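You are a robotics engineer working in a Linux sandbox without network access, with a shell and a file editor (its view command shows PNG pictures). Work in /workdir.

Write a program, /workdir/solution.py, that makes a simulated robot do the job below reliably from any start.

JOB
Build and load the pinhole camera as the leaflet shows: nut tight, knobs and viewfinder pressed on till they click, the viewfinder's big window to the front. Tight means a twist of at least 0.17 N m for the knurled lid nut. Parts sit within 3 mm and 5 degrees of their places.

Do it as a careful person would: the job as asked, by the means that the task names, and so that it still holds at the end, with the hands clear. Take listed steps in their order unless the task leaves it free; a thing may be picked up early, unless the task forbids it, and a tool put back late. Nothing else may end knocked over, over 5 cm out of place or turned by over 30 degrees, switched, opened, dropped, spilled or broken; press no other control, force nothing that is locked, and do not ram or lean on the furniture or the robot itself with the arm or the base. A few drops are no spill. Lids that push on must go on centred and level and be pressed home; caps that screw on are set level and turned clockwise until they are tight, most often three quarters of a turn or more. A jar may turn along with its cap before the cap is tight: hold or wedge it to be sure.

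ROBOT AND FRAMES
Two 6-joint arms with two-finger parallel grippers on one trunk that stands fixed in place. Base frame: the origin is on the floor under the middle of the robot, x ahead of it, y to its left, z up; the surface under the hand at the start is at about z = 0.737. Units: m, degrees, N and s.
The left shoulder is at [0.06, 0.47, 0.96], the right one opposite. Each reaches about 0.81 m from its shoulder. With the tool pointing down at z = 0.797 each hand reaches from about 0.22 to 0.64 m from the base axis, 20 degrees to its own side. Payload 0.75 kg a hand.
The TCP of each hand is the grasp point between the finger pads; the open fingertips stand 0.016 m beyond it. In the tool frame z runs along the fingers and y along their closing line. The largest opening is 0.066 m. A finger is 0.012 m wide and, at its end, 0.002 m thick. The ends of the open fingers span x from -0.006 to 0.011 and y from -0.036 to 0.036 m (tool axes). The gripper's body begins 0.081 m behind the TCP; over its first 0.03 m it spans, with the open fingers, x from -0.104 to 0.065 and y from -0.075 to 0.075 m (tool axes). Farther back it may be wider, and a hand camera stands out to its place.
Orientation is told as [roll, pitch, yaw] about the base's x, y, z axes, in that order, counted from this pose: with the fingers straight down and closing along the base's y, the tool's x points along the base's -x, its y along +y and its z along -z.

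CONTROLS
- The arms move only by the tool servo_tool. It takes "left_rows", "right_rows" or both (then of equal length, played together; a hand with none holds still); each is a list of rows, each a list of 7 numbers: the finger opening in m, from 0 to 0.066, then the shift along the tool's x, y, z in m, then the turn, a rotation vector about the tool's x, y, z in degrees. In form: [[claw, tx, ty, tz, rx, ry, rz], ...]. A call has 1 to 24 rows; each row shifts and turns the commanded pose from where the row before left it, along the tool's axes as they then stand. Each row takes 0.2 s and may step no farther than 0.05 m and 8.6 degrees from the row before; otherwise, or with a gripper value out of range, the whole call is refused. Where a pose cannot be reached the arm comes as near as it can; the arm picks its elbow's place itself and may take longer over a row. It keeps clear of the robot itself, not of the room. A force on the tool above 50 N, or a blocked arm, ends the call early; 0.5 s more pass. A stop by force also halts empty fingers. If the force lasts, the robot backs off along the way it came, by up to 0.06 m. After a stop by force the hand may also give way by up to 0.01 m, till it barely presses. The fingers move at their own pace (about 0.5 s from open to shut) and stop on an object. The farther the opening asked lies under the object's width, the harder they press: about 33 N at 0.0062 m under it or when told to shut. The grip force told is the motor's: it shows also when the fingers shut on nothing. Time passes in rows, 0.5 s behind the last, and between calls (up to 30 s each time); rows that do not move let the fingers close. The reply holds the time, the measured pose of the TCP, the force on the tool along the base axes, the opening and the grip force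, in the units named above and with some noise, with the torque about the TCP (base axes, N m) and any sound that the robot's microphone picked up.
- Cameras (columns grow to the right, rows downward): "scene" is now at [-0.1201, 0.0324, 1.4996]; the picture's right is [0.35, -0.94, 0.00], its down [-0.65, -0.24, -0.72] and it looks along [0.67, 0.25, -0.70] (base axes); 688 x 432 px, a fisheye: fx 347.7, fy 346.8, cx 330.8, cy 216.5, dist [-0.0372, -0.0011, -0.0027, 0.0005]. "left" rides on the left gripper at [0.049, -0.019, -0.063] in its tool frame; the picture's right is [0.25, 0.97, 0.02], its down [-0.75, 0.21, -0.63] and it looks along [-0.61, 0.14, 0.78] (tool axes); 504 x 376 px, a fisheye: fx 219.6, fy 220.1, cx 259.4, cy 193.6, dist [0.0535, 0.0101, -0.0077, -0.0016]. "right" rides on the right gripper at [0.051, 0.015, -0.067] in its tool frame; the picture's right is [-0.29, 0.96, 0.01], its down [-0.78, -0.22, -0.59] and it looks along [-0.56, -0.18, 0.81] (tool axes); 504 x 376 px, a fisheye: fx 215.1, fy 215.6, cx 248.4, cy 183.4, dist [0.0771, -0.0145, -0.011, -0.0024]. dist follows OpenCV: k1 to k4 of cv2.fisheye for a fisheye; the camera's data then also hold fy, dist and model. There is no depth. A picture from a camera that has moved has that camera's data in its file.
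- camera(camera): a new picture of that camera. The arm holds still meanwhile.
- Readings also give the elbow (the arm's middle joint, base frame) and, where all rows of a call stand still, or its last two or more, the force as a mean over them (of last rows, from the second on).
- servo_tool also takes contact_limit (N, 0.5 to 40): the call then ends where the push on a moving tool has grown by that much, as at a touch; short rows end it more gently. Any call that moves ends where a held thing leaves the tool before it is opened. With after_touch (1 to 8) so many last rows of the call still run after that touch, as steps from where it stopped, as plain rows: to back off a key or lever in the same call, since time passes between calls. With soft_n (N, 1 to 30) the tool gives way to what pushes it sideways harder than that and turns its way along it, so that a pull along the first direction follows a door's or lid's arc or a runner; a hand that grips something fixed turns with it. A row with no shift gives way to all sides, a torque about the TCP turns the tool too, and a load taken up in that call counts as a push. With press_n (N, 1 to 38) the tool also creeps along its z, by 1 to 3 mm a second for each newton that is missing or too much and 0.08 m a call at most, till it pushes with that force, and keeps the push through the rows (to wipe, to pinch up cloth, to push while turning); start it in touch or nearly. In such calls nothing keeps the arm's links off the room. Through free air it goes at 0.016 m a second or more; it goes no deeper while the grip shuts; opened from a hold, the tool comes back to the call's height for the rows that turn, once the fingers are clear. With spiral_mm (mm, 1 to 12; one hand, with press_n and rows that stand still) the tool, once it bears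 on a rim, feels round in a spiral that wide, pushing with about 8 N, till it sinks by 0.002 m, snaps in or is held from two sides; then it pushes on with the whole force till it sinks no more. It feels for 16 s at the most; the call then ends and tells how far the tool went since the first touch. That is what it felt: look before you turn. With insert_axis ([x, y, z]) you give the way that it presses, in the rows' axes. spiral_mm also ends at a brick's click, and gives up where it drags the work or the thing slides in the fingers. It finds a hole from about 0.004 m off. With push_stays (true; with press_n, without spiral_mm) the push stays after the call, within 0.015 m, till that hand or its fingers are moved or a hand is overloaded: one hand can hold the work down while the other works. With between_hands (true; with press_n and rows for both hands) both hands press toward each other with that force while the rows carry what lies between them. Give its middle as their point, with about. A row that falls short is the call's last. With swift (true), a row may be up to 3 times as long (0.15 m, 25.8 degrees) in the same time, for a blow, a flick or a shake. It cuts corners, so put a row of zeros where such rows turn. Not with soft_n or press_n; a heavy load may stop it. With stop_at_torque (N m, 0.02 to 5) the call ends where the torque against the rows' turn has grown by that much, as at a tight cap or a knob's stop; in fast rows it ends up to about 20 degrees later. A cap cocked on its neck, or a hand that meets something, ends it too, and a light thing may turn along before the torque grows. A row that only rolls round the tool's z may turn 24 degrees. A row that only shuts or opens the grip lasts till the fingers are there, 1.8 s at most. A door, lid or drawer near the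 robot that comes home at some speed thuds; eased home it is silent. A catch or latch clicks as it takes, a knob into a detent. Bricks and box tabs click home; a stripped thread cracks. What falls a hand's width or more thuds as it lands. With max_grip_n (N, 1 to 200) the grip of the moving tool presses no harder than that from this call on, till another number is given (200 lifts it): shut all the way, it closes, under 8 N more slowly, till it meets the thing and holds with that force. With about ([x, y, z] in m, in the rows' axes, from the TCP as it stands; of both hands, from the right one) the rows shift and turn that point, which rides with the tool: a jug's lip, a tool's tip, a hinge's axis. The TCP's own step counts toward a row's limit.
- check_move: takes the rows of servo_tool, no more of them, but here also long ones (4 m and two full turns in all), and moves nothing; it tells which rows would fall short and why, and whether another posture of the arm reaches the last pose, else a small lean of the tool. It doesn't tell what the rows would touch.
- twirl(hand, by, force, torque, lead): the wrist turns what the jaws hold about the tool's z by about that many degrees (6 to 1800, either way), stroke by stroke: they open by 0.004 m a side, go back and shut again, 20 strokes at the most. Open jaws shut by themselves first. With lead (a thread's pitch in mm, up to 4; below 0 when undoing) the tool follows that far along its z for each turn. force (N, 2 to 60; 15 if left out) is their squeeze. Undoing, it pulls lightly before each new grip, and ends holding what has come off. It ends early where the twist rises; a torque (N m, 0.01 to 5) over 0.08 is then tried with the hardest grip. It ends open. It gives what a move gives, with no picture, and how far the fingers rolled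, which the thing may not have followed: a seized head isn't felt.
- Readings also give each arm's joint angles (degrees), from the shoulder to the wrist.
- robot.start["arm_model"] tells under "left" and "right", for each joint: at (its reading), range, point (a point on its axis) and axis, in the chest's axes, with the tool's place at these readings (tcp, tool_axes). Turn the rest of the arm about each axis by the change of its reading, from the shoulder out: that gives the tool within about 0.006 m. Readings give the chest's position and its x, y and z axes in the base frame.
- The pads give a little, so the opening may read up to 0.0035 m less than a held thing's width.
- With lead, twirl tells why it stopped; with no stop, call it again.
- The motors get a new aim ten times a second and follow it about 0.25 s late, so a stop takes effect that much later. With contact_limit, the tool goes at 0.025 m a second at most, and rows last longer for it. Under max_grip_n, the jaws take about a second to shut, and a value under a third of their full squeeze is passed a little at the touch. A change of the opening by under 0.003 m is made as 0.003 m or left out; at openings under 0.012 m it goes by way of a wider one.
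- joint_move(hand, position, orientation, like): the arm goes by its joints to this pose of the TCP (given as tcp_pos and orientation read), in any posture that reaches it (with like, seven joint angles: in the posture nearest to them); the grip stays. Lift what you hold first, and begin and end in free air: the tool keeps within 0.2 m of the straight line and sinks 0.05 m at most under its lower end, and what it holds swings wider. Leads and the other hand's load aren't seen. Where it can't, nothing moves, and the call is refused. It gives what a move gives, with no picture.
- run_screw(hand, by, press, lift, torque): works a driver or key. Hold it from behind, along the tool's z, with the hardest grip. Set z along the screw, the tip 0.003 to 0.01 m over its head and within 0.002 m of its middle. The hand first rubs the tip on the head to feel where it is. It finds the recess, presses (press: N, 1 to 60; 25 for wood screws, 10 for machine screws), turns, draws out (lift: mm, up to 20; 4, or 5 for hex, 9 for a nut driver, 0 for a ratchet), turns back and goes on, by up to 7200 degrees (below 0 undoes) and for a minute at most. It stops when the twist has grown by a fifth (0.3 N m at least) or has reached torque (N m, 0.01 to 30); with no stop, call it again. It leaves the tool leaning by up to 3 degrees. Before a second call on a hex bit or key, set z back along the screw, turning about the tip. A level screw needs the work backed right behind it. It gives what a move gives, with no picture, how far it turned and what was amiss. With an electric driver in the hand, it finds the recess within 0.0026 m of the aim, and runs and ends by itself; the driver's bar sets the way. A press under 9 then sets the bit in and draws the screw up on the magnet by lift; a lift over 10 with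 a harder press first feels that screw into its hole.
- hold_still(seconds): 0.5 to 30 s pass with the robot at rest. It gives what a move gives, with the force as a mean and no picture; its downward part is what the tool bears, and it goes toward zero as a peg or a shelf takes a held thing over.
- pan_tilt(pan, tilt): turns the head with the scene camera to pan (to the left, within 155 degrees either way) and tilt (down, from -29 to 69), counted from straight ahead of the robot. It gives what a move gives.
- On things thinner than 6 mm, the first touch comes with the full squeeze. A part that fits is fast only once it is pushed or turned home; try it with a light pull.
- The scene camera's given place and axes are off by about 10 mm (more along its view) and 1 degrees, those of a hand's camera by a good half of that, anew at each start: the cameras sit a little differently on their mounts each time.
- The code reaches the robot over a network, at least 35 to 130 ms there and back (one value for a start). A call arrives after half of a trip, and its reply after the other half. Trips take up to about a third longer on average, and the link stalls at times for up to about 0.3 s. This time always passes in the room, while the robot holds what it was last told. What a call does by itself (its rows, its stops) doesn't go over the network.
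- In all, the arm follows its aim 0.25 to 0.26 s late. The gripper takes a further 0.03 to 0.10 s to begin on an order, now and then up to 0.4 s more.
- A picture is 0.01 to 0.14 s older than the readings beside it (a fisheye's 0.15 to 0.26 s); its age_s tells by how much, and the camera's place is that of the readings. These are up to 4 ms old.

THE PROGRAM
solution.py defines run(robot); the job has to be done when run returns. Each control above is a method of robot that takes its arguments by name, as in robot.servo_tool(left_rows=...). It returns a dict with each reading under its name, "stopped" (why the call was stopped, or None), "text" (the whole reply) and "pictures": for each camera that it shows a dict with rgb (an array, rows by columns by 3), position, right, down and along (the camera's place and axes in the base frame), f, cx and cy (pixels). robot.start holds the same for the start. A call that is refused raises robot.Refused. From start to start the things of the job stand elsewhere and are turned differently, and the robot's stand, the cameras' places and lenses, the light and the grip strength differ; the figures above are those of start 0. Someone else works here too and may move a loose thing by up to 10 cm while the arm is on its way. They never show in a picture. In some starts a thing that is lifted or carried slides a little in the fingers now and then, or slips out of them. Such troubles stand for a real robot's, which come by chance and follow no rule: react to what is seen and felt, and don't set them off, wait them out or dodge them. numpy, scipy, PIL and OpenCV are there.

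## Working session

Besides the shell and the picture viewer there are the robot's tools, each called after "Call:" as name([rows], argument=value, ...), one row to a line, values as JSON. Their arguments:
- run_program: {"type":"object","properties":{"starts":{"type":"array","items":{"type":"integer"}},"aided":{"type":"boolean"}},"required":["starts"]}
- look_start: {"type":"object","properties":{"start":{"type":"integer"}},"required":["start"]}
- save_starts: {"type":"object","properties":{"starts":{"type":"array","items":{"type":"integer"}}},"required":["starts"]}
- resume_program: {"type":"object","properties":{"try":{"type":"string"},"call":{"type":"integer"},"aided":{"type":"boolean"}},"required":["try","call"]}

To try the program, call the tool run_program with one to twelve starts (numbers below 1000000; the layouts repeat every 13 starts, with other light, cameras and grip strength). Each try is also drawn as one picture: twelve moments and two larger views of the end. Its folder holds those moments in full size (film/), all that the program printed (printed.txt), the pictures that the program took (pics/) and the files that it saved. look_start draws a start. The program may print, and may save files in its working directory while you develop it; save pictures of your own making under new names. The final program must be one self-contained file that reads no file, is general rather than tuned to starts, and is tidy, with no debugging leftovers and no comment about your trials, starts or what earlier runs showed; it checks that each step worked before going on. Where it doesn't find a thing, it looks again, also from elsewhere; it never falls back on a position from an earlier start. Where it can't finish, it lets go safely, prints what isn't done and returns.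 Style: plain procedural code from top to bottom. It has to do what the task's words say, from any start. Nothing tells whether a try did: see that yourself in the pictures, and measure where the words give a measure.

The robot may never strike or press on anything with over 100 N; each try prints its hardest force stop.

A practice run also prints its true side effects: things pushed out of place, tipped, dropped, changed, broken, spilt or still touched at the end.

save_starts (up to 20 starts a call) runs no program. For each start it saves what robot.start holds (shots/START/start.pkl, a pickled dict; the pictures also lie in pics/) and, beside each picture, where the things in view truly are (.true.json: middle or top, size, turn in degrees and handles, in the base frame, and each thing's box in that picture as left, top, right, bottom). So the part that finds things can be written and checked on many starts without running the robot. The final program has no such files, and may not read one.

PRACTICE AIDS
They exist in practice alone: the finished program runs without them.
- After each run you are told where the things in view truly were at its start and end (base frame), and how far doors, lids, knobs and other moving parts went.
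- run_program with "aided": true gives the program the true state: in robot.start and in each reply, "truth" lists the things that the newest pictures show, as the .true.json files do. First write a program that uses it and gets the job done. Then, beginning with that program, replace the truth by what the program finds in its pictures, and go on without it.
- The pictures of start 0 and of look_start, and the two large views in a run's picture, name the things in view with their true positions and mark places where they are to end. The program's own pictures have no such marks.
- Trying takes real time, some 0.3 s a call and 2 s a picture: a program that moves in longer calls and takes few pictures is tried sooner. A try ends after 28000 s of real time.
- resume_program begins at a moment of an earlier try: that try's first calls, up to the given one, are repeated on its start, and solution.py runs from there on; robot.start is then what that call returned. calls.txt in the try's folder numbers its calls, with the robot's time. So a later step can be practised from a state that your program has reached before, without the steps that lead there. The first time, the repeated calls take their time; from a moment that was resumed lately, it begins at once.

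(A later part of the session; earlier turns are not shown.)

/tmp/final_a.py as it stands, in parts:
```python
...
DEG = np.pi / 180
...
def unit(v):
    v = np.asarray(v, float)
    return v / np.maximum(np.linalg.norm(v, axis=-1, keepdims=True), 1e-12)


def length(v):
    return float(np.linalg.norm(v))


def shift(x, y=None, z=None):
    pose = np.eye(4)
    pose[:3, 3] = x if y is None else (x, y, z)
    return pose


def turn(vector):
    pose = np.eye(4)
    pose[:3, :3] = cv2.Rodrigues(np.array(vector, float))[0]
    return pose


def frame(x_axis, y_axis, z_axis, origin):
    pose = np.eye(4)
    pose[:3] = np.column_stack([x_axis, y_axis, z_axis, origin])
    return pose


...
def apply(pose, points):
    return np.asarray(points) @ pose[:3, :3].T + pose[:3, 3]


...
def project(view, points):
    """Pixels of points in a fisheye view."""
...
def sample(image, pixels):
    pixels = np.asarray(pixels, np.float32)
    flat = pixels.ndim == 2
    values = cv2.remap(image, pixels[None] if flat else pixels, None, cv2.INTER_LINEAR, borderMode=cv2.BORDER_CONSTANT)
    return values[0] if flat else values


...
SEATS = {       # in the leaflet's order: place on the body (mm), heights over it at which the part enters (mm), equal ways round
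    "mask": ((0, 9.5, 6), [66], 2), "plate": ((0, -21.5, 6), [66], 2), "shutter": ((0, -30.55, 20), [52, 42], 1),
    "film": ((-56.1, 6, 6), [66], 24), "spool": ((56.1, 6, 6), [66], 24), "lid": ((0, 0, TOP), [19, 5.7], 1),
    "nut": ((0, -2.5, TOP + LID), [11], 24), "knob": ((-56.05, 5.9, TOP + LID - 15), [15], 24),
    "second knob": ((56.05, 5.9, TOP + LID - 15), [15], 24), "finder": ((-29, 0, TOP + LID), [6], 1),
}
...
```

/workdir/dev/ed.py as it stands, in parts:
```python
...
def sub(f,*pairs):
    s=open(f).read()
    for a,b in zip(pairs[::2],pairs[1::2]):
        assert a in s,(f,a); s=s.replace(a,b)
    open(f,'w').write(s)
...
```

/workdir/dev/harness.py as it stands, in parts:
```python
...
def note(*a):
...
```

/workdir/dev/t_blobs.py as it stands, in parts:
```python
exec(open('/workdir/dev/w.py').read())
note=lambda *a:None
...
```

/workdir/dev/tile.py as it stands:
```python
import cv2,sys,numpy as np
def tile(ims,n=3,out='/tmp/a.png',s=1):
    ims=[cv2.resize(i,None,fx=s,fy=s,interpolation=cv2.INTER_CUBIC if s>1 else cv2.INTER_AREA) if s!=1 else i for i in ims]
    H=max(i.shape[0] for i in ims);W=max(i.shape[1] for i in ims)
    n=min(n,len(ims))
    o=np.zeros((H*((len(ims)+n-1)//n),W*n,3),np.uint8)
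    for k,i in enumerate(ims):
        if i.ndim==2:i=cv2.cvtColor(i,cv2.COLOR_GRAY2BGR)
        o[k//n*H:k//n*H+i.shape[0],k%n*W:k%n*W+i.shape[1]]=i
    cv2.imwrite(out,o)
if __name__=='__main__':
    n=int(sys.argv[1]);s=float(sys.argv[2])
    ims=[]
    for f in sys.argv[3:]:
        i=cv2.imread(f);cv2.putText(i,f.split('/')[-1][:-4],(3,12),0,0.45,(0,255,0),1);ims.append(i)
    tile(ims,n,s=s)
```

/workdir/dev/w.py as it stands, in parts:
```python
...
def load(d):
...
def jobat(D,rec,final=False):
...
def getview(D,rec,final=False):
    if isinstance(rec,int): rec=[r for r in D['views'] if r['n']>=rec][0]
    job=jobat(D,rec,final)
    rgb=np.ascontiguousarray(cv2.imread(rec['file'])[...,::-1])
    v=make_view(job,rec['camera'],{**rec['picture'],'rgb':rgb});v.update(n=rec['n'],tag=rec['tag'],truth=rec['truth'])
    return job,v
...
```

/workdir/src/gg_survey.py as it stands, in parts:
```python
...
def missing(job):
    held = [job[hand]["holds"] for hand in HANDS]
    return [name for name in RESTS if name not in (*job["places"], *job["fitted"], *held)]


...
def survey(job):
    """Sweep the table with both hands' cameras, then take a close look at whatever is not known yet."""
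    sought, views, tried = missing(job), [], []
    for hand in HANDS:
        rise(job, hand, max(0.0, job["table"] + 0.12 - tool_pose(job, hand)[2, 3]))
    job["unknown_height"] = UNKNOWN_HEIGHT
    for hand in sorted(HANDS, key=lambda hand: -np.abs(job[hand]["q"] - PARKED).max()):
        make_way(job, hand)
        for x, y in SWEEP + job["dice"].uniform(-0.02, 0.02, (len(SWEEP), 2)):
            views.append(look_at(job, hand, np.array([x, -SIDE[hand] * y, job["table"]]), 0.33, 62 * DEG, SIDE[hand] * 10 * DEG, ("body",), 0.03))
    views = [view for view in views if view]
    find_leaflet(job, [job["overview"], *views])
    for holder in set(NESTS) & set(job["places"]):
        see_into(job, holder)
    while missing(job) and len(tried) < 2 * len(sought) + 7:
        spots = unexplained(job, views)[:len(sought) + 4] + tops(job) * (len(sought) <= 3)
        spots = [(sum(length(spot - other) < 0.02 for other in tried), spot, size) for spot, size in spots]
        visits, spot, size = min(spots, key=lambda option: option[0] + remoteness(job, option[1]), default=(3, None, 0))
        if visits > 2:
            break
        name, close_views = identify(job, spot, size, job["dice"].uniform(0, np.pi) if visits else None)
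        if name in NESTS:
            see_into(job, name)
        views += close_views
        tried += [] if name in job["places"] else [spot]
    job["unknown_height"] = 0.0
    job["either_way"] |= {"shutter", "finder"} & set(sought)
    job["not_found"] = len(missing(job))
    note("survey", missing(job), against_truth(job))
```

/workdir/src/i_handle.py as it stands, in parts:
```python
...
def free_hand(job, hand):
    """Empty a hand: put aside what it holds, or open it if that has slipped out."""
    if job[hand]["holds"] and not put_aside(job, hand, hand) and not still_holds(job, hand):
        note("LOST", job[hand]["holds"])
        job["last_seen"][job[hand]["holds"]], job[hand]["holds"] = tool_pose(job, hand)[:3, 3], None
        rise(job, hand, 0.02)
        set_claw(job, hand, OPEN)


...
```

```bash
cd /workdir && ls runs/036_start100 runs/036_start100/film | head -30 | tr '\n' ' '; ls runs/036_start100/pics | wc -l; ls runs/036_start100/pics | tail -3; sed -n '700,703p' runs/036_start100/calls.txt | cut -c1-400; grep -c -i click runs/036_start10*/calls.txt; cat src/k_fasten.py
```

```text
runs/036_start100: calls.txt film film.png pics printed.txt solution.py  runs/036_start100/film: 00_0s.png 01_50s.png 02_105s.png 03_165s.png 04_269s.png 05_422s.png 06_644s.png 07_847s.png 08_1054s.png 09_1236s.png 10_1522s.png 11_1876s.png 312
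994_right.png
997_right.json
997_right.png
700 1425.5 s servo_tool
701 1426.7 s servo_tool
702 1427.9 s servo_tool
703 1429.1 s servo_tool
runs/036_start100/calls.txt:0
runs/036_start101/calls.txt:0
runs/036_start102/calls.txt:0
runs/036_start103/calls.txt:0
runs/036_start104/calls.txt:0
runs/036_start105/calls.txt:0
runs/036_start106/calls.txt:0
runs/036_start107/calls.txt:0
# ---------------------------------------------------------------- the nut and the parts that click on

NUT_TORQUE = 0.2                # N m beyond the wrist's friction, in three readings running: the 0.17 asked for and a margin
NUT_OPENING = 0.034


def reach_to(job, hand, goal, within=1.5 * MM):
    """Move the fingertips straight to a pose at any lean, correcting the miss a few times. Gives whether they got near."""
    glide(job, hand, goal, 0.006)
    for _ in range(8):
        miss = gap(tool_pose(job, hand) @ shift(PAD), goal @ shift(PAD))
        if length(miss[:3]) < within:
            break
        slopes = arm_jacobian(hand, job[hand]["q"] + job[hand]["offsets"], PAD) * np.repeat([1, 0.05], 3)[:, None]
        step = np.linalg.solve(slopes.T @ slopes + np.diag([9e-3, 2e-2, 3e-3, 1e-4, 1e-4, 1e-5]), slopes.T @ (miss * np.repeat([1, 0.05], 3)))
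        drive(job, hand, [job[hand]["q"] + step], joints=np.abs(step) * np.linalg.norm(slopes, axis=0) > 0.4 * within)
    note("  reach", miss / UNITS)
    return length(apply(goal, PAD) - apply(tool_pose(job, hand), PAD)) < 2.5 * within


def steadying_plans(job):
    """Ways for one hand to hold the body's nearer end from the side while the other turns the nut, with most room to turn first.

    Each names the holding hand, its grip, and the other's pose round the nut, both in the body's frame."""
    body, size = job["places"]["body"], job["scale"] * MM
    stud = shift(np.array(SEATS["nut"][0]) * size + 6 * MM * Z)
    on_stud = [stud @ tool_axes(0, 0, spin * DEG) @ shift(-PAD) for spin in range(0, 360, 15)]
    plans = []
    for helper, spin, lean in [(hand, spin, lean) for hand in HANDS for spin in (180, 0) for lean in (65, 58, 72, 50, 44)]:
        end, turner = np.sign(apply(inv(body), SHOULDER[helper])[0]), OTHER[helper]
        grasp = shift(np.array([62 * end, 0, 48]) * size) @ tool_axes(heading(-end * X), lean * DEG, spin * DEG) @ shift(-PAD)
        outside, inside = (angles_for(job, helper, body @ grasp @ shift(-back * Z)) for back in (0.04, 0))
        if outside is None or inside is None:
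            continue
        coming, holding = arm_skin(job, helper, outside), arm_skin(job, helper, inside)
        rolls = [(balls_apart(arm_skin(job, turner, q), holding), abs(q[5]), pose)
                 for pose in on_stud for q in [angles_for(job, turner, body @ pose)] if q is not None]
        least = min(room_clearance(job, np.vstack([coming, holding])), clearance(job, coming), clearance(job, holding, ("body",)))
        if rolls and least > 4 * MM:
            _, _, pose = max(rolls, key=lambda option: min(option[0], 0.03) - 0.005 * option[1])
            plans.append({"helper": helper, "grasp": grasp, "on_stud": pose, "free": sum(room > 0.012 for room, _, _ in rolls)})
    plans.sort(key=lambda plan: -min(plan["free"], 20))
    return [plan for plan in plans if plan["free"] >= 0.6 * plans[0]["free"]]


def steady_body(job, hand, grasp):
    """Take hold of the body's end. Gives whether the hand has it."""
    if not travel(job, hand, angles_for(job, hand, job["places"]["body"] @ grasp @ shift(-0.04 * Z))):
        return False
    update_place(job, [snap(job, hand)], "body")
    reach_to(job, hand, job["places"]["body"] @ grasp @ shift(-0.022 * Z))
    reach_to(job, hand, job["places"]["body"] @ grasp, 2.5 * MM)
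    set_claw(job, hand, 0)
    pause(job, hand, 2)
    note("  steady", hand, lean_of(grasp) / DEG, job[hand]["width"] / MM)
    return abs(job[hand]["width"] - 55 * MM * job["scale"]) < 4 * MM


def leave_body(job, hand):
    if job[hand]["claw"] == 0:
        set_claw(job, hand, OPEN)
        glide(job, hand, tool_pose(job, hand) @ shift(-0.045 * Z), 0.006)


def twist(job, hand):
    """The torque with which the wrist turns the tool clockwise: the lesser of its reading and of what the joint's lag tells."""
    arm = job[hand]
    by_lag = SIDE[hand] * (arm["aim_q"] - arm["lead"] - arm["q"])[5] * STIFFNESS[5]
    return float(min(-tool_pose(job, hand)[:3, 2] @ job["reading"][hand + "_ft_torque"], by_lag))


def roll(job, hand, angle):
    """Turn the tool clockwise about the middle of its pads, with the wrist alone."""
    arm = job[hand]
    q, step = arm["aim_q"] + arm["offsets"], np.eye(6)[5] * SIDE[hand] * angle
    drift = apply(arm_pose(hand, q), PAD) - apply(arm_pose(hand, q + step), PAD)
    step[3:5] = np.linalg.lstsq(arm_jacobian(hand, q + step, PAD)[:2, 3:5], drift[:2], rcond=0.1)[0]
    return send(job, hand, [arm["aim_q"] + step] * 2)


def free_roll(job, hand, way):
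    """How far the tool can be rolled one way before it meets its limit or the other arm."""
    least = min(10 * MM, arms_apart(job, hand, job[hand]["q"]) - 2 * MM)
    for angle in np.arange(10, 350, 10) * DEG:
        turned = job[hand]["q"] + np.eye(6)[5] * SIDE[hand] * way * angle
        if turned[5] * SIDE[hand] * way > HIGHEST[5] or arms_apart(job, hand, turned) < least:
            break
    return angle - 10 * DEG


def has_nut(job, hand):
    return abs(job[hand]["width"] - 20.5 * MM * job["scale"]) < 2.8 * MM


def grip_nut(job, hand, level):
    """Roll the open hand back and take a new grip on the nut, with the fingertips at a height. Gives whether it has it."""
    roll(job, hand, -free_roll(job, hand, -1))
    pause(job, hand, 2)
    update_place(job, [snap(job, hand)], "body", 2)
    stud = apply(job["places"]["body"], np.array(SEATS["nut"][0]) * job["scale"] * MM)
    goal = shift(*stud[:2], level) @ tool_axes(heading(-tool_pose(job, hand)[:, 0]), 0, 0) @ shift(-PAD)
    settle(job, hand, goal, PAD, 0.9 * MM, 0, 1.2 * MM, 14)
    height, miss, _ = landing(job, hand, goal, PAD)
    note("  nut grip", height / MM, miss[:2] / MM)
    if abs(height) < 2.2 * MM and length(miss[:2]) < 2.5 * MM:
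        relax(job, hand)
        set_claw(job, hand, 0)
        pause(job, hand, 2)
    return has_nut(job, hand)


def turn_nut(job, hand, idle):
    """Turn the held nut clockwise till the twist rises or the wrist is at its end. Gives the angle, and the lasting twist."""
    room, turned, twists = free_roll(job, hand, 1), 0.0, [0.0] * 4
    while turned < room and has_nut(job, hand) and min(twists[-3:]) < 1.3 * NUT_TORQUE and min(twists[-5:]) < NUT_TORQUE:
        step = (1 if twists[-1] > 1.3 * NUT_TORQUE else 3 if twists[-1] > 0.5 * NUT_TORQUE or len(twists) < 6 else 9) * DEG
        if not roll(job, hand, min(step, room - turned + DEG)):
            break
        turned += step
        twists.append(twist(job, hand) - idle)
    note("  stroke", idle, turned / DEG, np.round(twists[-7:], 2) * 100, max(twists), job[hand]["width"] / MM)
    return turned, float(ndimage.minimum_filter(twists, 3, mode="constant").max())


def screw_down(job, hand):
    """From around the nut, screw it down stroke by stroke till two grips running find it tight. Gives whether they did."""
    rub_free = 4.8 * MM
    sink(job, hand, 12 * MM)
    level = apply(tool_pose(job, hand), PAD)[2] + rub_free
    note("  lid felt", apply(inv(job["places"]["body"]) @ tool_pose(job, hand), PAD)[2] / MM - (TOP + LID) * job["scale"])
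    sink(job, hand, -rub_free)
    roll(job, hand, -min(40 * DEG, free_roll(job, hand, -1)))
    idle = float(np.clip(np.mean([twist(job, hand) * roll(job, hand, 3 * DEG) for _ in range(10)][2:]), 0, 0.1))
    found_tight = 0
    for _ in range(14):
        if grip_nut(job, hand, level):
            turned, lasting = turn_nut(job, hand, idle)
            found_tight = found_tight * (turned < 45 * DEG) + (lasting > NUT_TORQUE)
        relax(job, hand)
        lost = job[hand]["width"] < 0.012
        set_claw(job, hand, NUT_OPENING)
        if lost or found_tight == 2:
            break
    return found_tight == 2


def tighten_nut(job, attempt):
    """Hold the body with one hand and screw the nut down with the other, each attempt in another way. Gives whether it is tight."""
    plans = steadying_plans(job)
    if not plans:
        forget(job, "body")
        return False
    plan = plans[attempt % len(plans)]
    hand = OTHER[plan["helper"]]
    make_way(job, hand)
    views = look_round(job, hand, angles_for(job, hand, shift(0.03 * Z) @ job["places"]["body"] @ plan["on_stud"]))
    if not views or not update_place(job, views, "body"):
        forget(job, "body")
        return False
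    tight = False
    if steady_body(job, plan["helper"], plan["grasp"]) and update_place(job, [snap(job, hand)], "body"):
        set_claw(job, hand, NUT_OPENING)
        tight = come_down(job, hand, job["places"]["body"] @ plan["on_stud"]) and screw_down(job, hand)
        rise(job, hand, 0.03)
        set_claw(job, hand, OPEN)
    leave_body(job, plan["helper"])
    note("TIGHT", tight, rel_truth(job, "nut"))
    return tight


def stir(job, hand, radius):
    """Lead the fingertips twice round a small circle, on whatever they bear on."""
    arm = job[hand]
    slopes = arm_jacobian(hand, arm["q"] + arm["offsets"], PAD)
    ring = [wrist_step(slopes, np.array([np.cos(a), np.sin(a), -0.5, 0, 0, 0]) * radius) for a in np.linspace(0, 4 * np.pi, 19)]
    send(job, hand, [arm["aim_q"] + step for step in ring + [0, 0]], 0.004)


def poke(job, hand, name, tool):
    """Press on the top of a part that stands in its seat, with shut fingers, till it clicks or as hard as any fit needs.

    A knob that doesn't click may stand on the rim of its reel's socket; rocking it works its foot in."""
    set_claw(job, hand, 0)
    for attempt in range(3):
        touch_top(job, hand, name, tool)
        if attempt and name in KNOBS:
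            stir(job, hand, (1.5 + attempt) * MM)
        press(job, hand, 41)
        rise(job, hand, 0.03)
        if clicked(job):
            break
    set_claw(job, hand, OPEN)


def press_on(job, hand, seat):
    """Press a knob or the viewfinder that has entered home, and let it go. Gives whether it clicked.

    It is pressed in the grip only as hard as the pads hold it without sliding."""
    name, tool = job[hand]["holds"], tool_for(job, hand, seat, 3 * MM)
    rub(job, hand, tool, job[hand]["held"][:3, 3], 0.4 * MM, 0, 5)
    press(job, hand, 27)
    for opening in () if clicked(job) else (release_opening(job[hand]["held_width"]), 0):    # it settles, and is squared again
        set_claw(job, hand, opening)
        relax(job, hand)
    let_go(job, hand)
    if not clicked(job) and stays_over_body(job, hand) and name not in job["places"]:
        poke(job, hand, name, tool)
        if not clicked(job):
            job["places"][name] = job["places"]["body"] @ shift(2.5 * MM * Z) @ seat
    return clicked(job)
```

View /workdir/runs/036_start104/film.png

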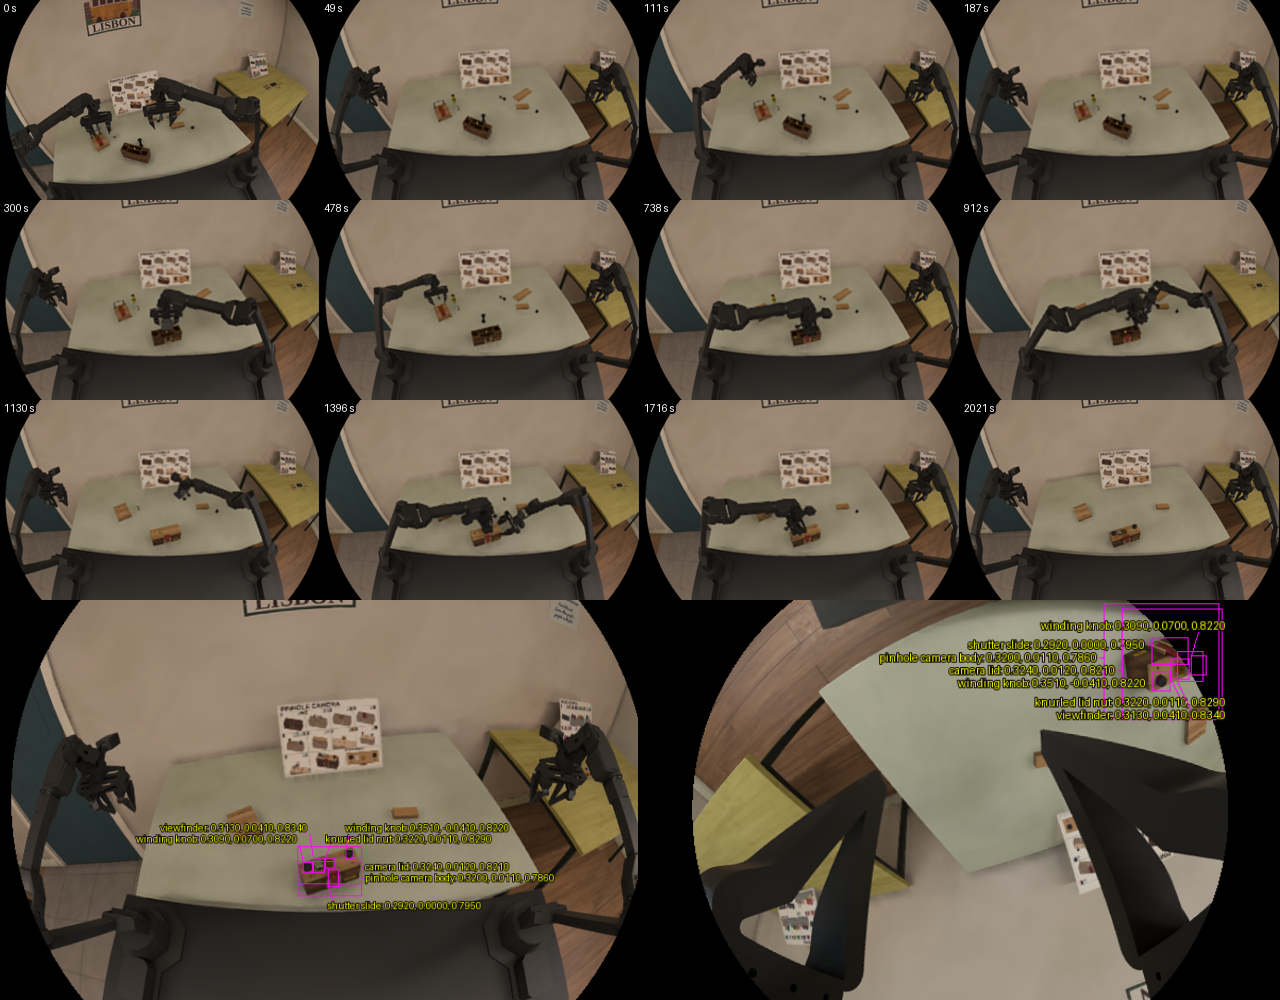

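```bash
cd /workdir && cat src/j_seat.py; cat runs/036_start100/pics/997_right.json | tr -d ' \n' | cut -c1-500
```

```text
# ---------------------------------------------------------------- guiding a held part into its seat

def likeliest(fits, pose, steps, weight):
    """The best of some fits, counting against each how many steps it lies from the expected pose."""
    return max(fits, key=lambda fit: fit["share"] - weight * length(np.linalg.solve(steps, gap(pose, fit["pose"]))) ** 2)


def body_in(job, view):
    """The body's pose as one view shows it, or None."""
    body = job["places"]["body"]
    steps = freedom(body, (3, 3, 2), (0.5, 0.5, 2), TOP * MM * Z)
    close_by = fit_edges([view], job["shapes"]["body"], body, steps, surroundings(job, "body"), (4, 3, 2))
    found = likeliest([refit(job, [view], "body", body, steps), close_by], body, steps, 0.006)
    return found["pose"] if found["share"] > SEEN and found["count"] * found["share"] > 70 else None


def against_body(job, hand, views):
    """Place the body by some views, and shift each view so that it agrees with that place. Needs two views that show it.

    If none of two or more does, the body is taken as missing."""
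    before = job["places"]["body"]
    seen = [(view, body) for view in views if view for body in [body_in(job, view)] if body is not None]
    if not seen and sum(view is not None for view in views) > 1:
        forget(job, "body")
    if len(seen) < 2:
        return []
    weights = [10 if view["camera"] == hand else 1 for view, _ in seen]
    job["places"]["body"] = moved(before, np.average([gap(before, body) for _, body in seen], 0, weights))
    return [{**view, "pose": job["places"]["body"] @ inv(body) @ view["pose"]} for view, body in seen]


def sight(job, hand, point):
    """Measure how the held part lies against the body, in two pictures that the other hand takes from different sides."""
    arm, other = job[hand], OTHER[hand]
    outward = heading(point - SHOULDER[other])
    now = heading(point - apply(tool_pose(job, other), job[other]["mount"][:3, 3]))
    bearings = sorted((outward + SIDE[other] * side * DEG for side in (-10, 70)), key=lambda bearing: abs(wrap(bearing - now)))
    views = [snap(job, hand)] if arm["width"] > 0.012 else []
    views += [look_at(job, other, point, 0.15, 30 * DEG, bearing, (), 0.016) for bearing in bearings]
    views = against_body(job, hand, views)
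    if not views:
        note("  sight: too few views")
        return False
    tool = tool_pose(job, hand)
    pose = tool @ arm["held"]
    spin = 0.15 if arm["holds"] == "finder" else 1      # the pads square this small part better than a picture shows it
    steps = freedom(pose, (2, 2, 2), (2.5, 3, spin), apply(inv(arm["held"]), PAD), tool[:3, :3])
    fits = [refit(job, views, arm["holds"], pose, share * steps, 0.65, tries) for share, tries in ((0.3, 1), (1, 16))]
    found = likeliest(fits, pose, steps, 0.004)
    note("  sight", len(views), found["share"], gap(arm["held"], inv(tool) @ found["pose"]) / UNITS)
    if found["share"] > SEEN:
        arm["held"] = inv(tool) @ found["pose"]
    return found["share"] > SEEN


def tool_for(job, hand, seat, height):
    """The tool pose that holds the part at a height over its seat."""
    return job["places"]["body"] @ shift(height * Z) @ seat @ inv(job[hand]["held"])


def rub(job, hand, goal, point, spread, depth, tries=10):
    """Bear lightly on what is under a point of the tool and rub about till it has sunk by a depth. Gives whether it has."""
    sink(job, hand, landing(job, hand, goal, point)[0] + depth + 2.3 * MM)
    for attempt in range(tries + 1):
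        height, miss, slopes = landing(job, hand, goal, point)
        note("   rub", height / MM, (miss / UNITS)[[0, 1, 5]], job[hand]["torques"][1])
        if height < -depth or attempt == tries:
            return height < -depth
        step = wrist_step(slopes, miss + job["dice"].uniform(-1.7, 1.7, 6) * spread * (1 + attempt / 10) * (1, 1, 0, 0, 0, 20))
        step += np.sign(step) * job["dice"].uniform(0.1 * DEG, 0.35 * DEG, 6)
        step[1] = -(height + depth + 2.3 * MM + 0.2 * MM * attempt) / slopes[2, 1]
        drive(job, hand, [job[hand]["q"] + step], joints=step != 0, free=False)


def feel_in(job, hand, goal, height, spread):
    """Land the held part from a height on the mouth of its seat, a few times till it drops in. Gives whether it did.

    A reel swivels in the fingers when its foot is dragged, so it is rubbed less."""
    point, rubs = job[hand]["held"][:3, 3], 2 if job[hand]["holds"] in REELS else 8
    for number in range(3):
        aim = moved(goal, job["dice"].normal(size=6) * spread * min(0.4 + number, 2) * (1, 1, 0, 0, 0, 5))
        settle(job, hand, aim, point, 0.5 * MM, height, 0.5 * height, 18)
        note("   hover", landing(job, hand, goal, point)[0] / MM, landing(job, hand, goal, point)[1] / UNITS)
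        if rub(job, hand, aim, point, spread, 2.2 * MM, rubs):
            return True
        sink(job, hand, landing(job, hand, goal, point)[0] - height)
    return False


def off_seat(job, hand, seat):
    """The step from its seat to where the held part is, in the body's axes."""
    return gap(seat, inv(job["places"]["body"]) @ tool_pose(job, hand) @ job[hand]["held"])


def clicked(job):
    """Whether the part in work has been heard to click home, and not to pop out since."""
    return max(job["sounds"].rfind("snap"), job["sounds"].rfind("click")) > job["sounds"].rfind("pop")


def enter(job, hand, seat):
    """Carry the held part to its seat, or lift it out of that, and get its foot in. Gives whether it is seen or heard to be in."""
    arm, name = job[hand], job[hand]["holds"]
    entries = np.array(SEATS[name][1]) * job["scale"] * MM
    mouth = apply(job["places"]["body"], seat[:3, 3] + (entries[0] + 0.008) * Z)
    job["sounds"] = ""
    for attempt in range(4):
        off = off_seat(job, hand, seat)
        if length(off[:2]) < 0.015 and not rise(job, hand, entries[0] + 0.012 - off[2]) and name == "nut":
            return relax(job, hand)                     # its thread has caught already
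        make_way(job, hand)
        if not travel(job, hand, angles_for(job, hand, tool_for(job, hand, seat, entries[0] + 0.014), 5 * DEG)) or not still_holds(job, hand):
            break
        settle(job, hand, tool_for(job, hand, seat, entries[0]), arm["held"][:3, 3], 3 * MM, 11 * MM, 4 * MM)
        if sight(job, hand, mouth):
            if best_seating(job, hand, name, grasp_of(job, hand), 5 * DEG)[1] is None:
                break
            settle(job, hand, tool_for(job, hand, seat, entries[0]), arm["held"][:3, 3], 2 * MM, 10 * MM, 4 * MM)
            if all(feel_in(job, hand, tool_for(job, hand, seat, entry), height * MM, (0.3 + 0.2 * attempt) * MM)
                   for entry, height in zip(entries, (6, 4.2))):
                sink(job, hand, off_seat(job, hand, seat)[2] - entries[-1] + 7 * MM)
                if name in PRESSED_ON and clicked(job) or seen_in(job, hand, seat, mouth, entries[-1]):
                    return True
        if "body" not in job["places"] or attempt == 3:
            forget(job, "body")
            break
    return False


def seen_in(job, hand, seat, mouth, entry):
    """Whether a new look shows the held part in line with its seat and well below the height at which it enters."""
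    sight(job, hand, mouth)
    if "body" not in job["places"] or not still_holds(job, hand):
        return False
    off = off_seat(job, hand, seat)
    note("  entered", off / UNITS, entry / MM)
    return length(off[:2]) < 4 * MM and length(off[3:5]) < 6 * DEG and off[2] < entry - min(3.5 * MM, 0.3 * entry)


def lower(job, hand, seat, height):
    """Slide the held part down to a height over its seat, rubbing where it sticks. Gives whether it got there."""
    start = off_seat(job, hand, seat)[2]
    for level in np.linspace(start, height, int(abs(start - height) / 0.011) + 2)[1:]:
        glide(job, hand, tool_for(job, hand, seat, level), 0.003, free=False)
        note("  lower", level / MM, off_seat(job, hand, seat) / UNITS, job[hand]["torques"][1])
        if off_seat(job, hand, seat)[2] > level + 5 * MM:
            if not rub(job, hand, tool_for(job, hand, seat, level + 5 * MM), job[hand]["held"][:3, 3], 0.5 * MM, 0):
                return False
    return True


def touch_top(job, hand, name, tool):
    """Set the fingertips lightly on a part that was let go in its seat. Gives their pose if the part were just too high."""
    top = np.array(SEATS[name][0]) * job["scale"] * MM + (job["shapes"][name]["high"] + 3.5 * MM) * Z
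    aside = 16 * MM * np.sign(apply(inv(job["places"]["body"]), SHOULDER[hand])[0]) * X * (name == "mask")
    lowest = PAD - 5 * MM * np.clip(6 * tool[2, 0], -1, 1) * X
    goal = shift(apply(job["places"]["body"], top + aside) - apply(tool, lowest)) @ tool
    glide(job, hand, shift(7 * MM * Z) @ goal, 0.004, free=False)
    settle(job, hand, goal, PAD, MM, 6 * MM, 4 * MM, 6)
    sink(job, hand, landing(job, hand, goal, PAD)[0] + 4 * MM)
    return goal


def press(job, hand, most):
    """Push straight down with the fingertips, harder and harder, till something clicks or a force is read. Then ease off."""
    arm = job[hand]
    start = arm["aim_q"]
    lead = -arm_jacobian(hand, arm["q"] + arm["offsets"], PAD)[2] / STIFFNESS
    for force in range(3, most + 6, 3):
        went = send(job, hand, [start + lead * force] * 3, 0.006)
        note("   press", force, job["reading"].get(hand + "_mean force"), apply(inv(job["places"]["body"]) @ tool_pose(job, hand), PAD) / MM)
        if clicked(job) or not went or job["reading"][hand + "_mean force"][2] > most:
            break
    send(job, hand, [start + lead] * 3, 0.006)


def below_stud(job, hand):
    """How far the fingertips have to rise to be well clear of the body's stud."""
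    return job["table"] + 0.09 * job["scale"] + 0.018 - apply(tool_pose(job, hand), PAD)[2]


def stays_over_body(job, hand):
    """Check the body's place from where a hand is. If it has gone, find it and return the hand over it. Gives whether it is there."""
    if update_place(job, [snap(job, hand)], "body"):
        return True
    over = inv(job["places"]["body"]) @ tool_pose(job, hand)
    forget(job, "body")
    back = bring_body(job) and make_way(job, hand) and travel(job, hand, angles_for(job, hand, job["places"]["body"] @ over, 5 * DEG))
    return back and update_place(job, [snap(job, hand)], "body")


def tamp(job, hand, name, tool):
    """Push a part that was let go in its seat down with the fingertips. Gives by how much its top is felt to be too high."""
    set_claw(job, hand, 0 if name in SLIDES else 0.014)
    for leeway, force in ((0, 0), (MM, 0), (MM, 12)):
        goal = touch_top(job, hand, name, tool)
        if force:
            press(job, hand, force)
        if landing(job, hand, goal, PAD)[0] > leeway:
            rub(job, hand, goal, PAD, MM, -leeway, 6)
        proud = landing(job, hand, goal, PAD)[0] - leeway
        note("  tamp", proud / MM)
        rise(job, hand, max(0.02, below_stud(job, hand)))
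        if proud <= 0:
            break
    set_claw(job, hand, OPEN)
    return proud


def drop_in(job, hand, seat, drop):
    """Lower a slide or a reel that has entered, let it go just over its seat and see that it is down."""
    arm, name = job[hand], job[hand]["holds"]
    if not lower(job, hand, seat, drop + 2 * MM):
        return False
    tool = tool_for(job, hand, seat, drop)
    if name in REELS:
        settle(job, hand, tool, apply(arm["held"], job["shapes"][name]["high"] * Z), 0.5 * MM, MM, 2 * MM)
    let_go(job, hand, max(0.02, below_stud(job, hand)))
    if not stays_over_body(job, hand) or name in job["places"]:
        return False
    proud = tamp(job, hand, name, tool)
    if proud > 0:
        job["places"][name] = job["places"]["body"] @ shift((proud + 4.5 * MM) * Z) @ seat
    return proud <= 0


def lay_on(job, hand, seat):
    """Let the lid, once it has entered, down onto the rim, or the nut onto its thread, and leave it there."""
    height, tries = (6.5 * MM, 3) if job[hand]["holds"] == "nut" else (3.3 * MM, 10)
    if rub(job, hand, tool_for(job, hand, seat, height), job[hand]["held"][:3, 3], 0.5 * MM, 0, tries) or job[hand]["holds"] == "nut":
        let_go(job, hand)
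    return not job[hand]["holds"]
{"position":[0.1965,-0.115,0.9486],"right":[0.2535,0.4346,0.8642],"down":[0.6572,-0.733,0.1758],"along":[0.7098,0.5233,-0.4714],"f":212.5,"cx":250.0,"cy":189.9,"fy":213.1,"dist":[0.0588,0.004,-0.0078,-0.0024],"model":"fisheye","age_s":0.19}
```

```bash
cd /workdir && cat > dev/inside.py <<'EOF'
exec(open('/workdir/dev/w.py').read())
# for each try: the last close picture of the open body, and the last close picture of all
ims=[[],[]]
for d in sorted(sum((glob.glob('/workdir/runs/%s*'%a.replace('_','_start')) for a in sys.argv[1:]),[])):
    vs=[]
    for f in sorted(glob.glob(d+'/pics/*t.json'),key=lambda f:int(os.path.basename(f).split('_')[0])):
        j=json.load(open(f)); P=frame(np.array(j['right']),np.array(j['down']),np.array(j['along']),np.array(j['position']))
        t=np.array([.326,.005,.815]); e=P[:3,3]-t
        if length(e)<.16 and unit(e)[2]>.6:
            im=cv2.imread(f[:-4]+'png')[...,::-1].astype(np.float32)/255
            v={**j,'pose':P,'n':os.path.basename(f)[:-5]}; im=im/np.percentile(im.reshape(-1,3),88,axis=0); v['image']=im.astype(np.float32)
            g=apply(shift(t)@turn(Z*-75*DEG),np.dstack([*np.mgrid[-.07:.07:.004,-.025:.025:.004],np.zeros((35,13))]).reshape(-1,3))
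            c=sample(v['image'],project(v,g)); v['lid']=np.mean((c[:,0]>.6)&(c[:,0]>1.25*c[:,2])); vs.append(v)
    k=next((i for i,v in enumerate(vs) if i>6 and v['lid']>.35),len(vs))
    for row,v in zip(ims,(vs[k-1],vs[-1])):
        u,w=np.meshgrid(np.linspace(-.1,.1,310),np.linspace(.058,-.058,180))
        uv=project(v,apply(shift(.326,.005,.815)@turn(Z*-75*DEG),np.dstack([u,w,0*u]))).astype(np.float32)
        im=(255*np.clip(cv2.remap(np.ascontiguousarray(v['image'][...,::-1]),uv[...,0],uv[...,1],cv2.INTER_CUBIC)*.9,0,1)**.55).astype(np.uint8)
        cv2.putText(im,d[-3:]+' '+v['n'],(3,14),0,.45,(0,160,0),1); row.append(im)
tile(ims[0]+ims[1],4)
EOF
python3 dev/inside.py 036
```

```text
(no output)
```

View /tmp/a.png

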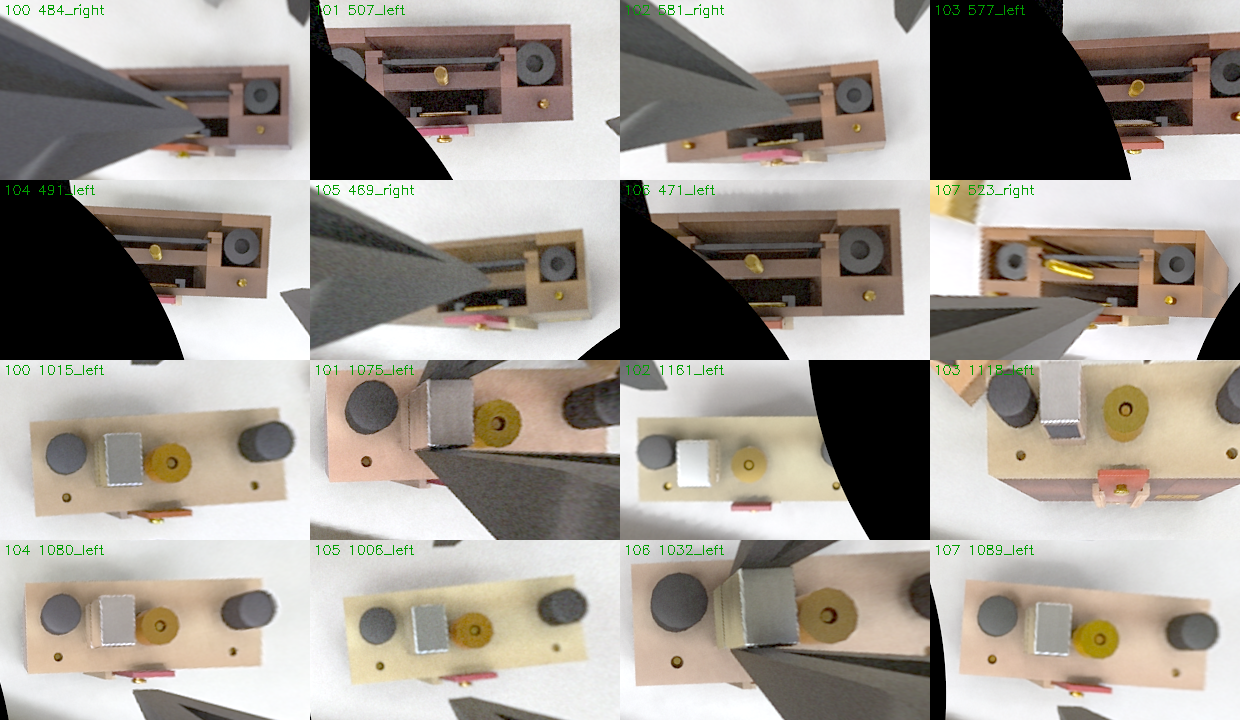

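```bash
cd /workdir && cat > /tmp/v5.py <<'EOF'
exec(open('/workdir/dev/w.py').read())
ims=[]
for d in sorted(glob.glob('/workdir/runs/03[345]_start*')):
    D=load(d); best=None
    job=jobat(D,D['views'][-1]); L=job['places']['leaflet']; W=job['leaflet'][3]
    u,w=np.meshgrid(np.linspace(-.5,.5,400),np.linspace(.63,0.2,172)); G=apply(L,np.dstack([u*W,0*u,w*W])); g=G[::12,::12].reshape(-1,3)
    c=[]
    for r in D['views']:
        if r['camera']=='scene': continue
        p=np.array(r['picture']['position']); m=g.mean(0)-p
        if unit(m)@r['picture']['along']>.75: c.append((length(m),r))
    for dist,r in sorted(c,key=lambda x:x[0])[:14]:
        _,v=getview(D,r); px=project(v,g)
        ok=np.mean((sample(v['free'],px)>.5)&~np.isfinite(ndimage.map_coordinates(v['fingers'],px.T[::-1],order=0,cval=np.inf)))
        s=ok**4/dist
        if not best or s>best[0]: best=(s,v)
    if best:
        uv=project(best[1],G).astype(np.float32)
        im=(255*np.clip(cv2.remap(np.ascontiguousarray(best[1]['image'][...,::-1]),uv[...,0],uv[...,1],cv2.INTER_CUBIC)*.8,0,1)**.7).astype(np.uint8)
        cv2.putText(im,d[-2:],(3,14),0,.5,(0,160,0),1); ims.append((best[0],im))
tile([i for _,i in sorted(ims,key=lambda x:-x[0])[:12]],3)
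EOF
python3 /tmp/v5.py
```

```text
(no output)
```

View /tmp/a.png

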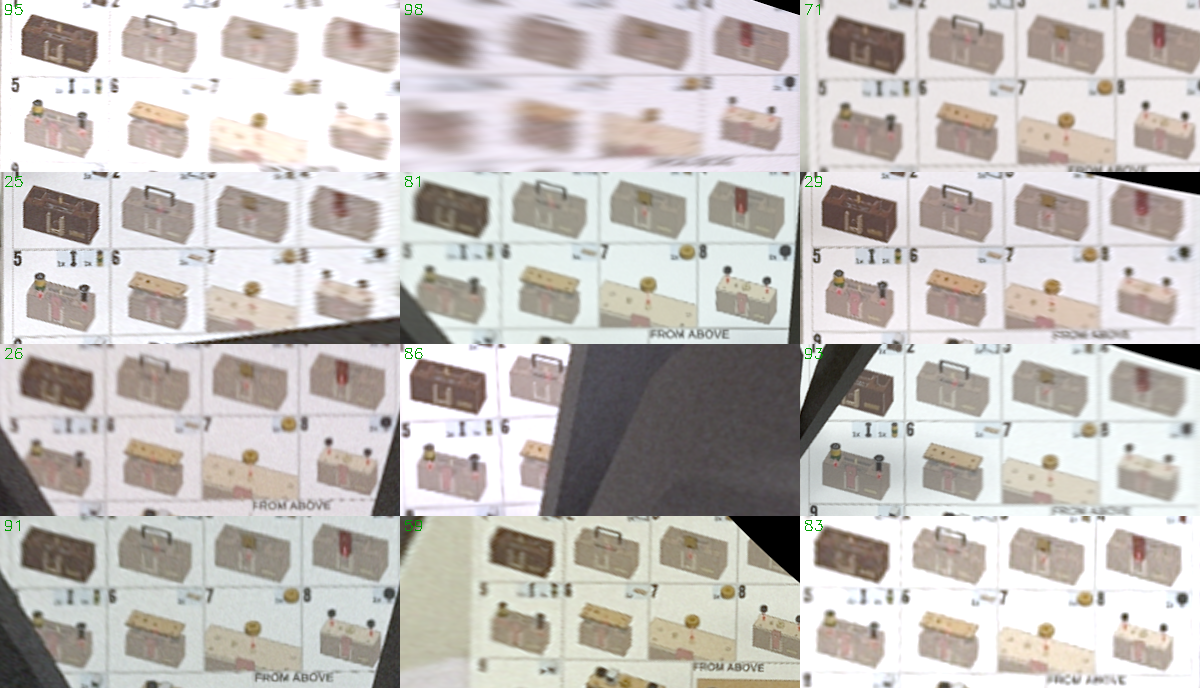

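```bash
cd /workdir && python3 - <<'EOF'
exec(open('/workdir/dev/ed.py').read())
sub('src/i_handle.py','''        note("LOST", job[hand]["holds"])
''','''        note("LOST", job[hand]["holds"])
        print(f"The {job[hand]['holds']} has slipped out of the {hand} hand.")
''')
sub('src/k_fasten.py','''        if lost or found_tight == 2:
            break
    return found_tight == 2
''','''        if found_tight == 2:
            print(f"The nut holds against a twist of {lasting:.2f} N m.")
            return True
        if lost:
            break
    return False
''')
sub('src/gg_survey.py','''    sought, views, tried = missing(job), [], []
''','''    sought, views, tried = missing(job), [], []
    if "not_found" in job:
        print("Searching again for: " + ", ".join(sought) + ".")
''')
EOF
grep -n "not_found" src/*.py | cut -c1-150; ./n 035_23 140 180 "place|nests|spot" | cut -c1-120
```

```text
src/gg_survey.py:265:    if "not_found" in job:
src/gg_survey.py:291:    job["not_found"] = len(missing(job))
src/m_main.py:33:        if "body" in missing(job) or attempt and len(missing(job)) > job["not_found"]:
143 down 1.01 [0.4 0.4]
145 closed mask 1.8 3.02 [-0.6 0 0.3]
147 came along 0.968 103 0.756 22.1
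147 seat mask left True 0.027
148 INJECTED mask 6
149 STRAINED left [0.2 -0.1 -0.5]
149 LOST mask
170 holder moved [-0.8 -1.2 -1.4 -0.2 -1.9 0.4]
175 survey [] ['WRONG shutter 10 mm 179 deg' 'WRONG finder 6 mm 178 deg']
175 lies [('mask', [0.4 0.3 0.8], 90)]
175 fetch mask ('left', 4.31, 18)
```

```bash
cd /workdir && grep -n "print(" src/*.py | cut -c1-160 && grep -n '"forgotten": \[\]' src/e_look.py && cat dev/inject.py && ls runs | tail -2
```

```text
src/gg_survey.py:266:        print("Searching again for: " + ", ".join(sought) + ".")
src/i_handle.py:230:        print(f"The {job[hand]['holds']} has slipped out of the {hand} hand.")
src/k_fasten.py:143:            print(f"The nut holds against a twist of {lasting:.2f} N m.")
src/m_main.py:182:        print("The robot refused a move:", refusal)
src/m_main.py:188:    print("Not done: " + ", ".join(to_do) + "." if to_do else "The camera is built and loaded.")
175:           "forgotten": [], "sounds": "", "dice": np.random.default_rng(0)}

INJECT = [n for n in RESTS if RNG.random() < {'body': .8, 'lid': 1, 'mask': 1, 'shutter': .6, 'nut': .6}.get(n, .3)]
036_start106
036_start107
```

```bash
cd /workdir && python3 - <<'EOF'
exec(open('/workdir/dev/ed.py').read())
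sub('src/gg_survey.py','''    if "not_found" in job:
        print("Searching again for: " + ", ".join(sought) + ".")
''','''    print("Searching for the " + (", the ".join(sought) if len(sought) < len(SEATS) else "parts") + ".")
''')
sub('src/e_look.py','"forgotten": [], "sounds"','"forgotten": [], "not_found": 0, "sounds"')
EOF
python3 build.py && python3 dev/lint.py && python3 build.py dev/inject.py
```

```text
2699 lines
unused {'run'} | long lines 0 | lines 2699
2858 lines
```

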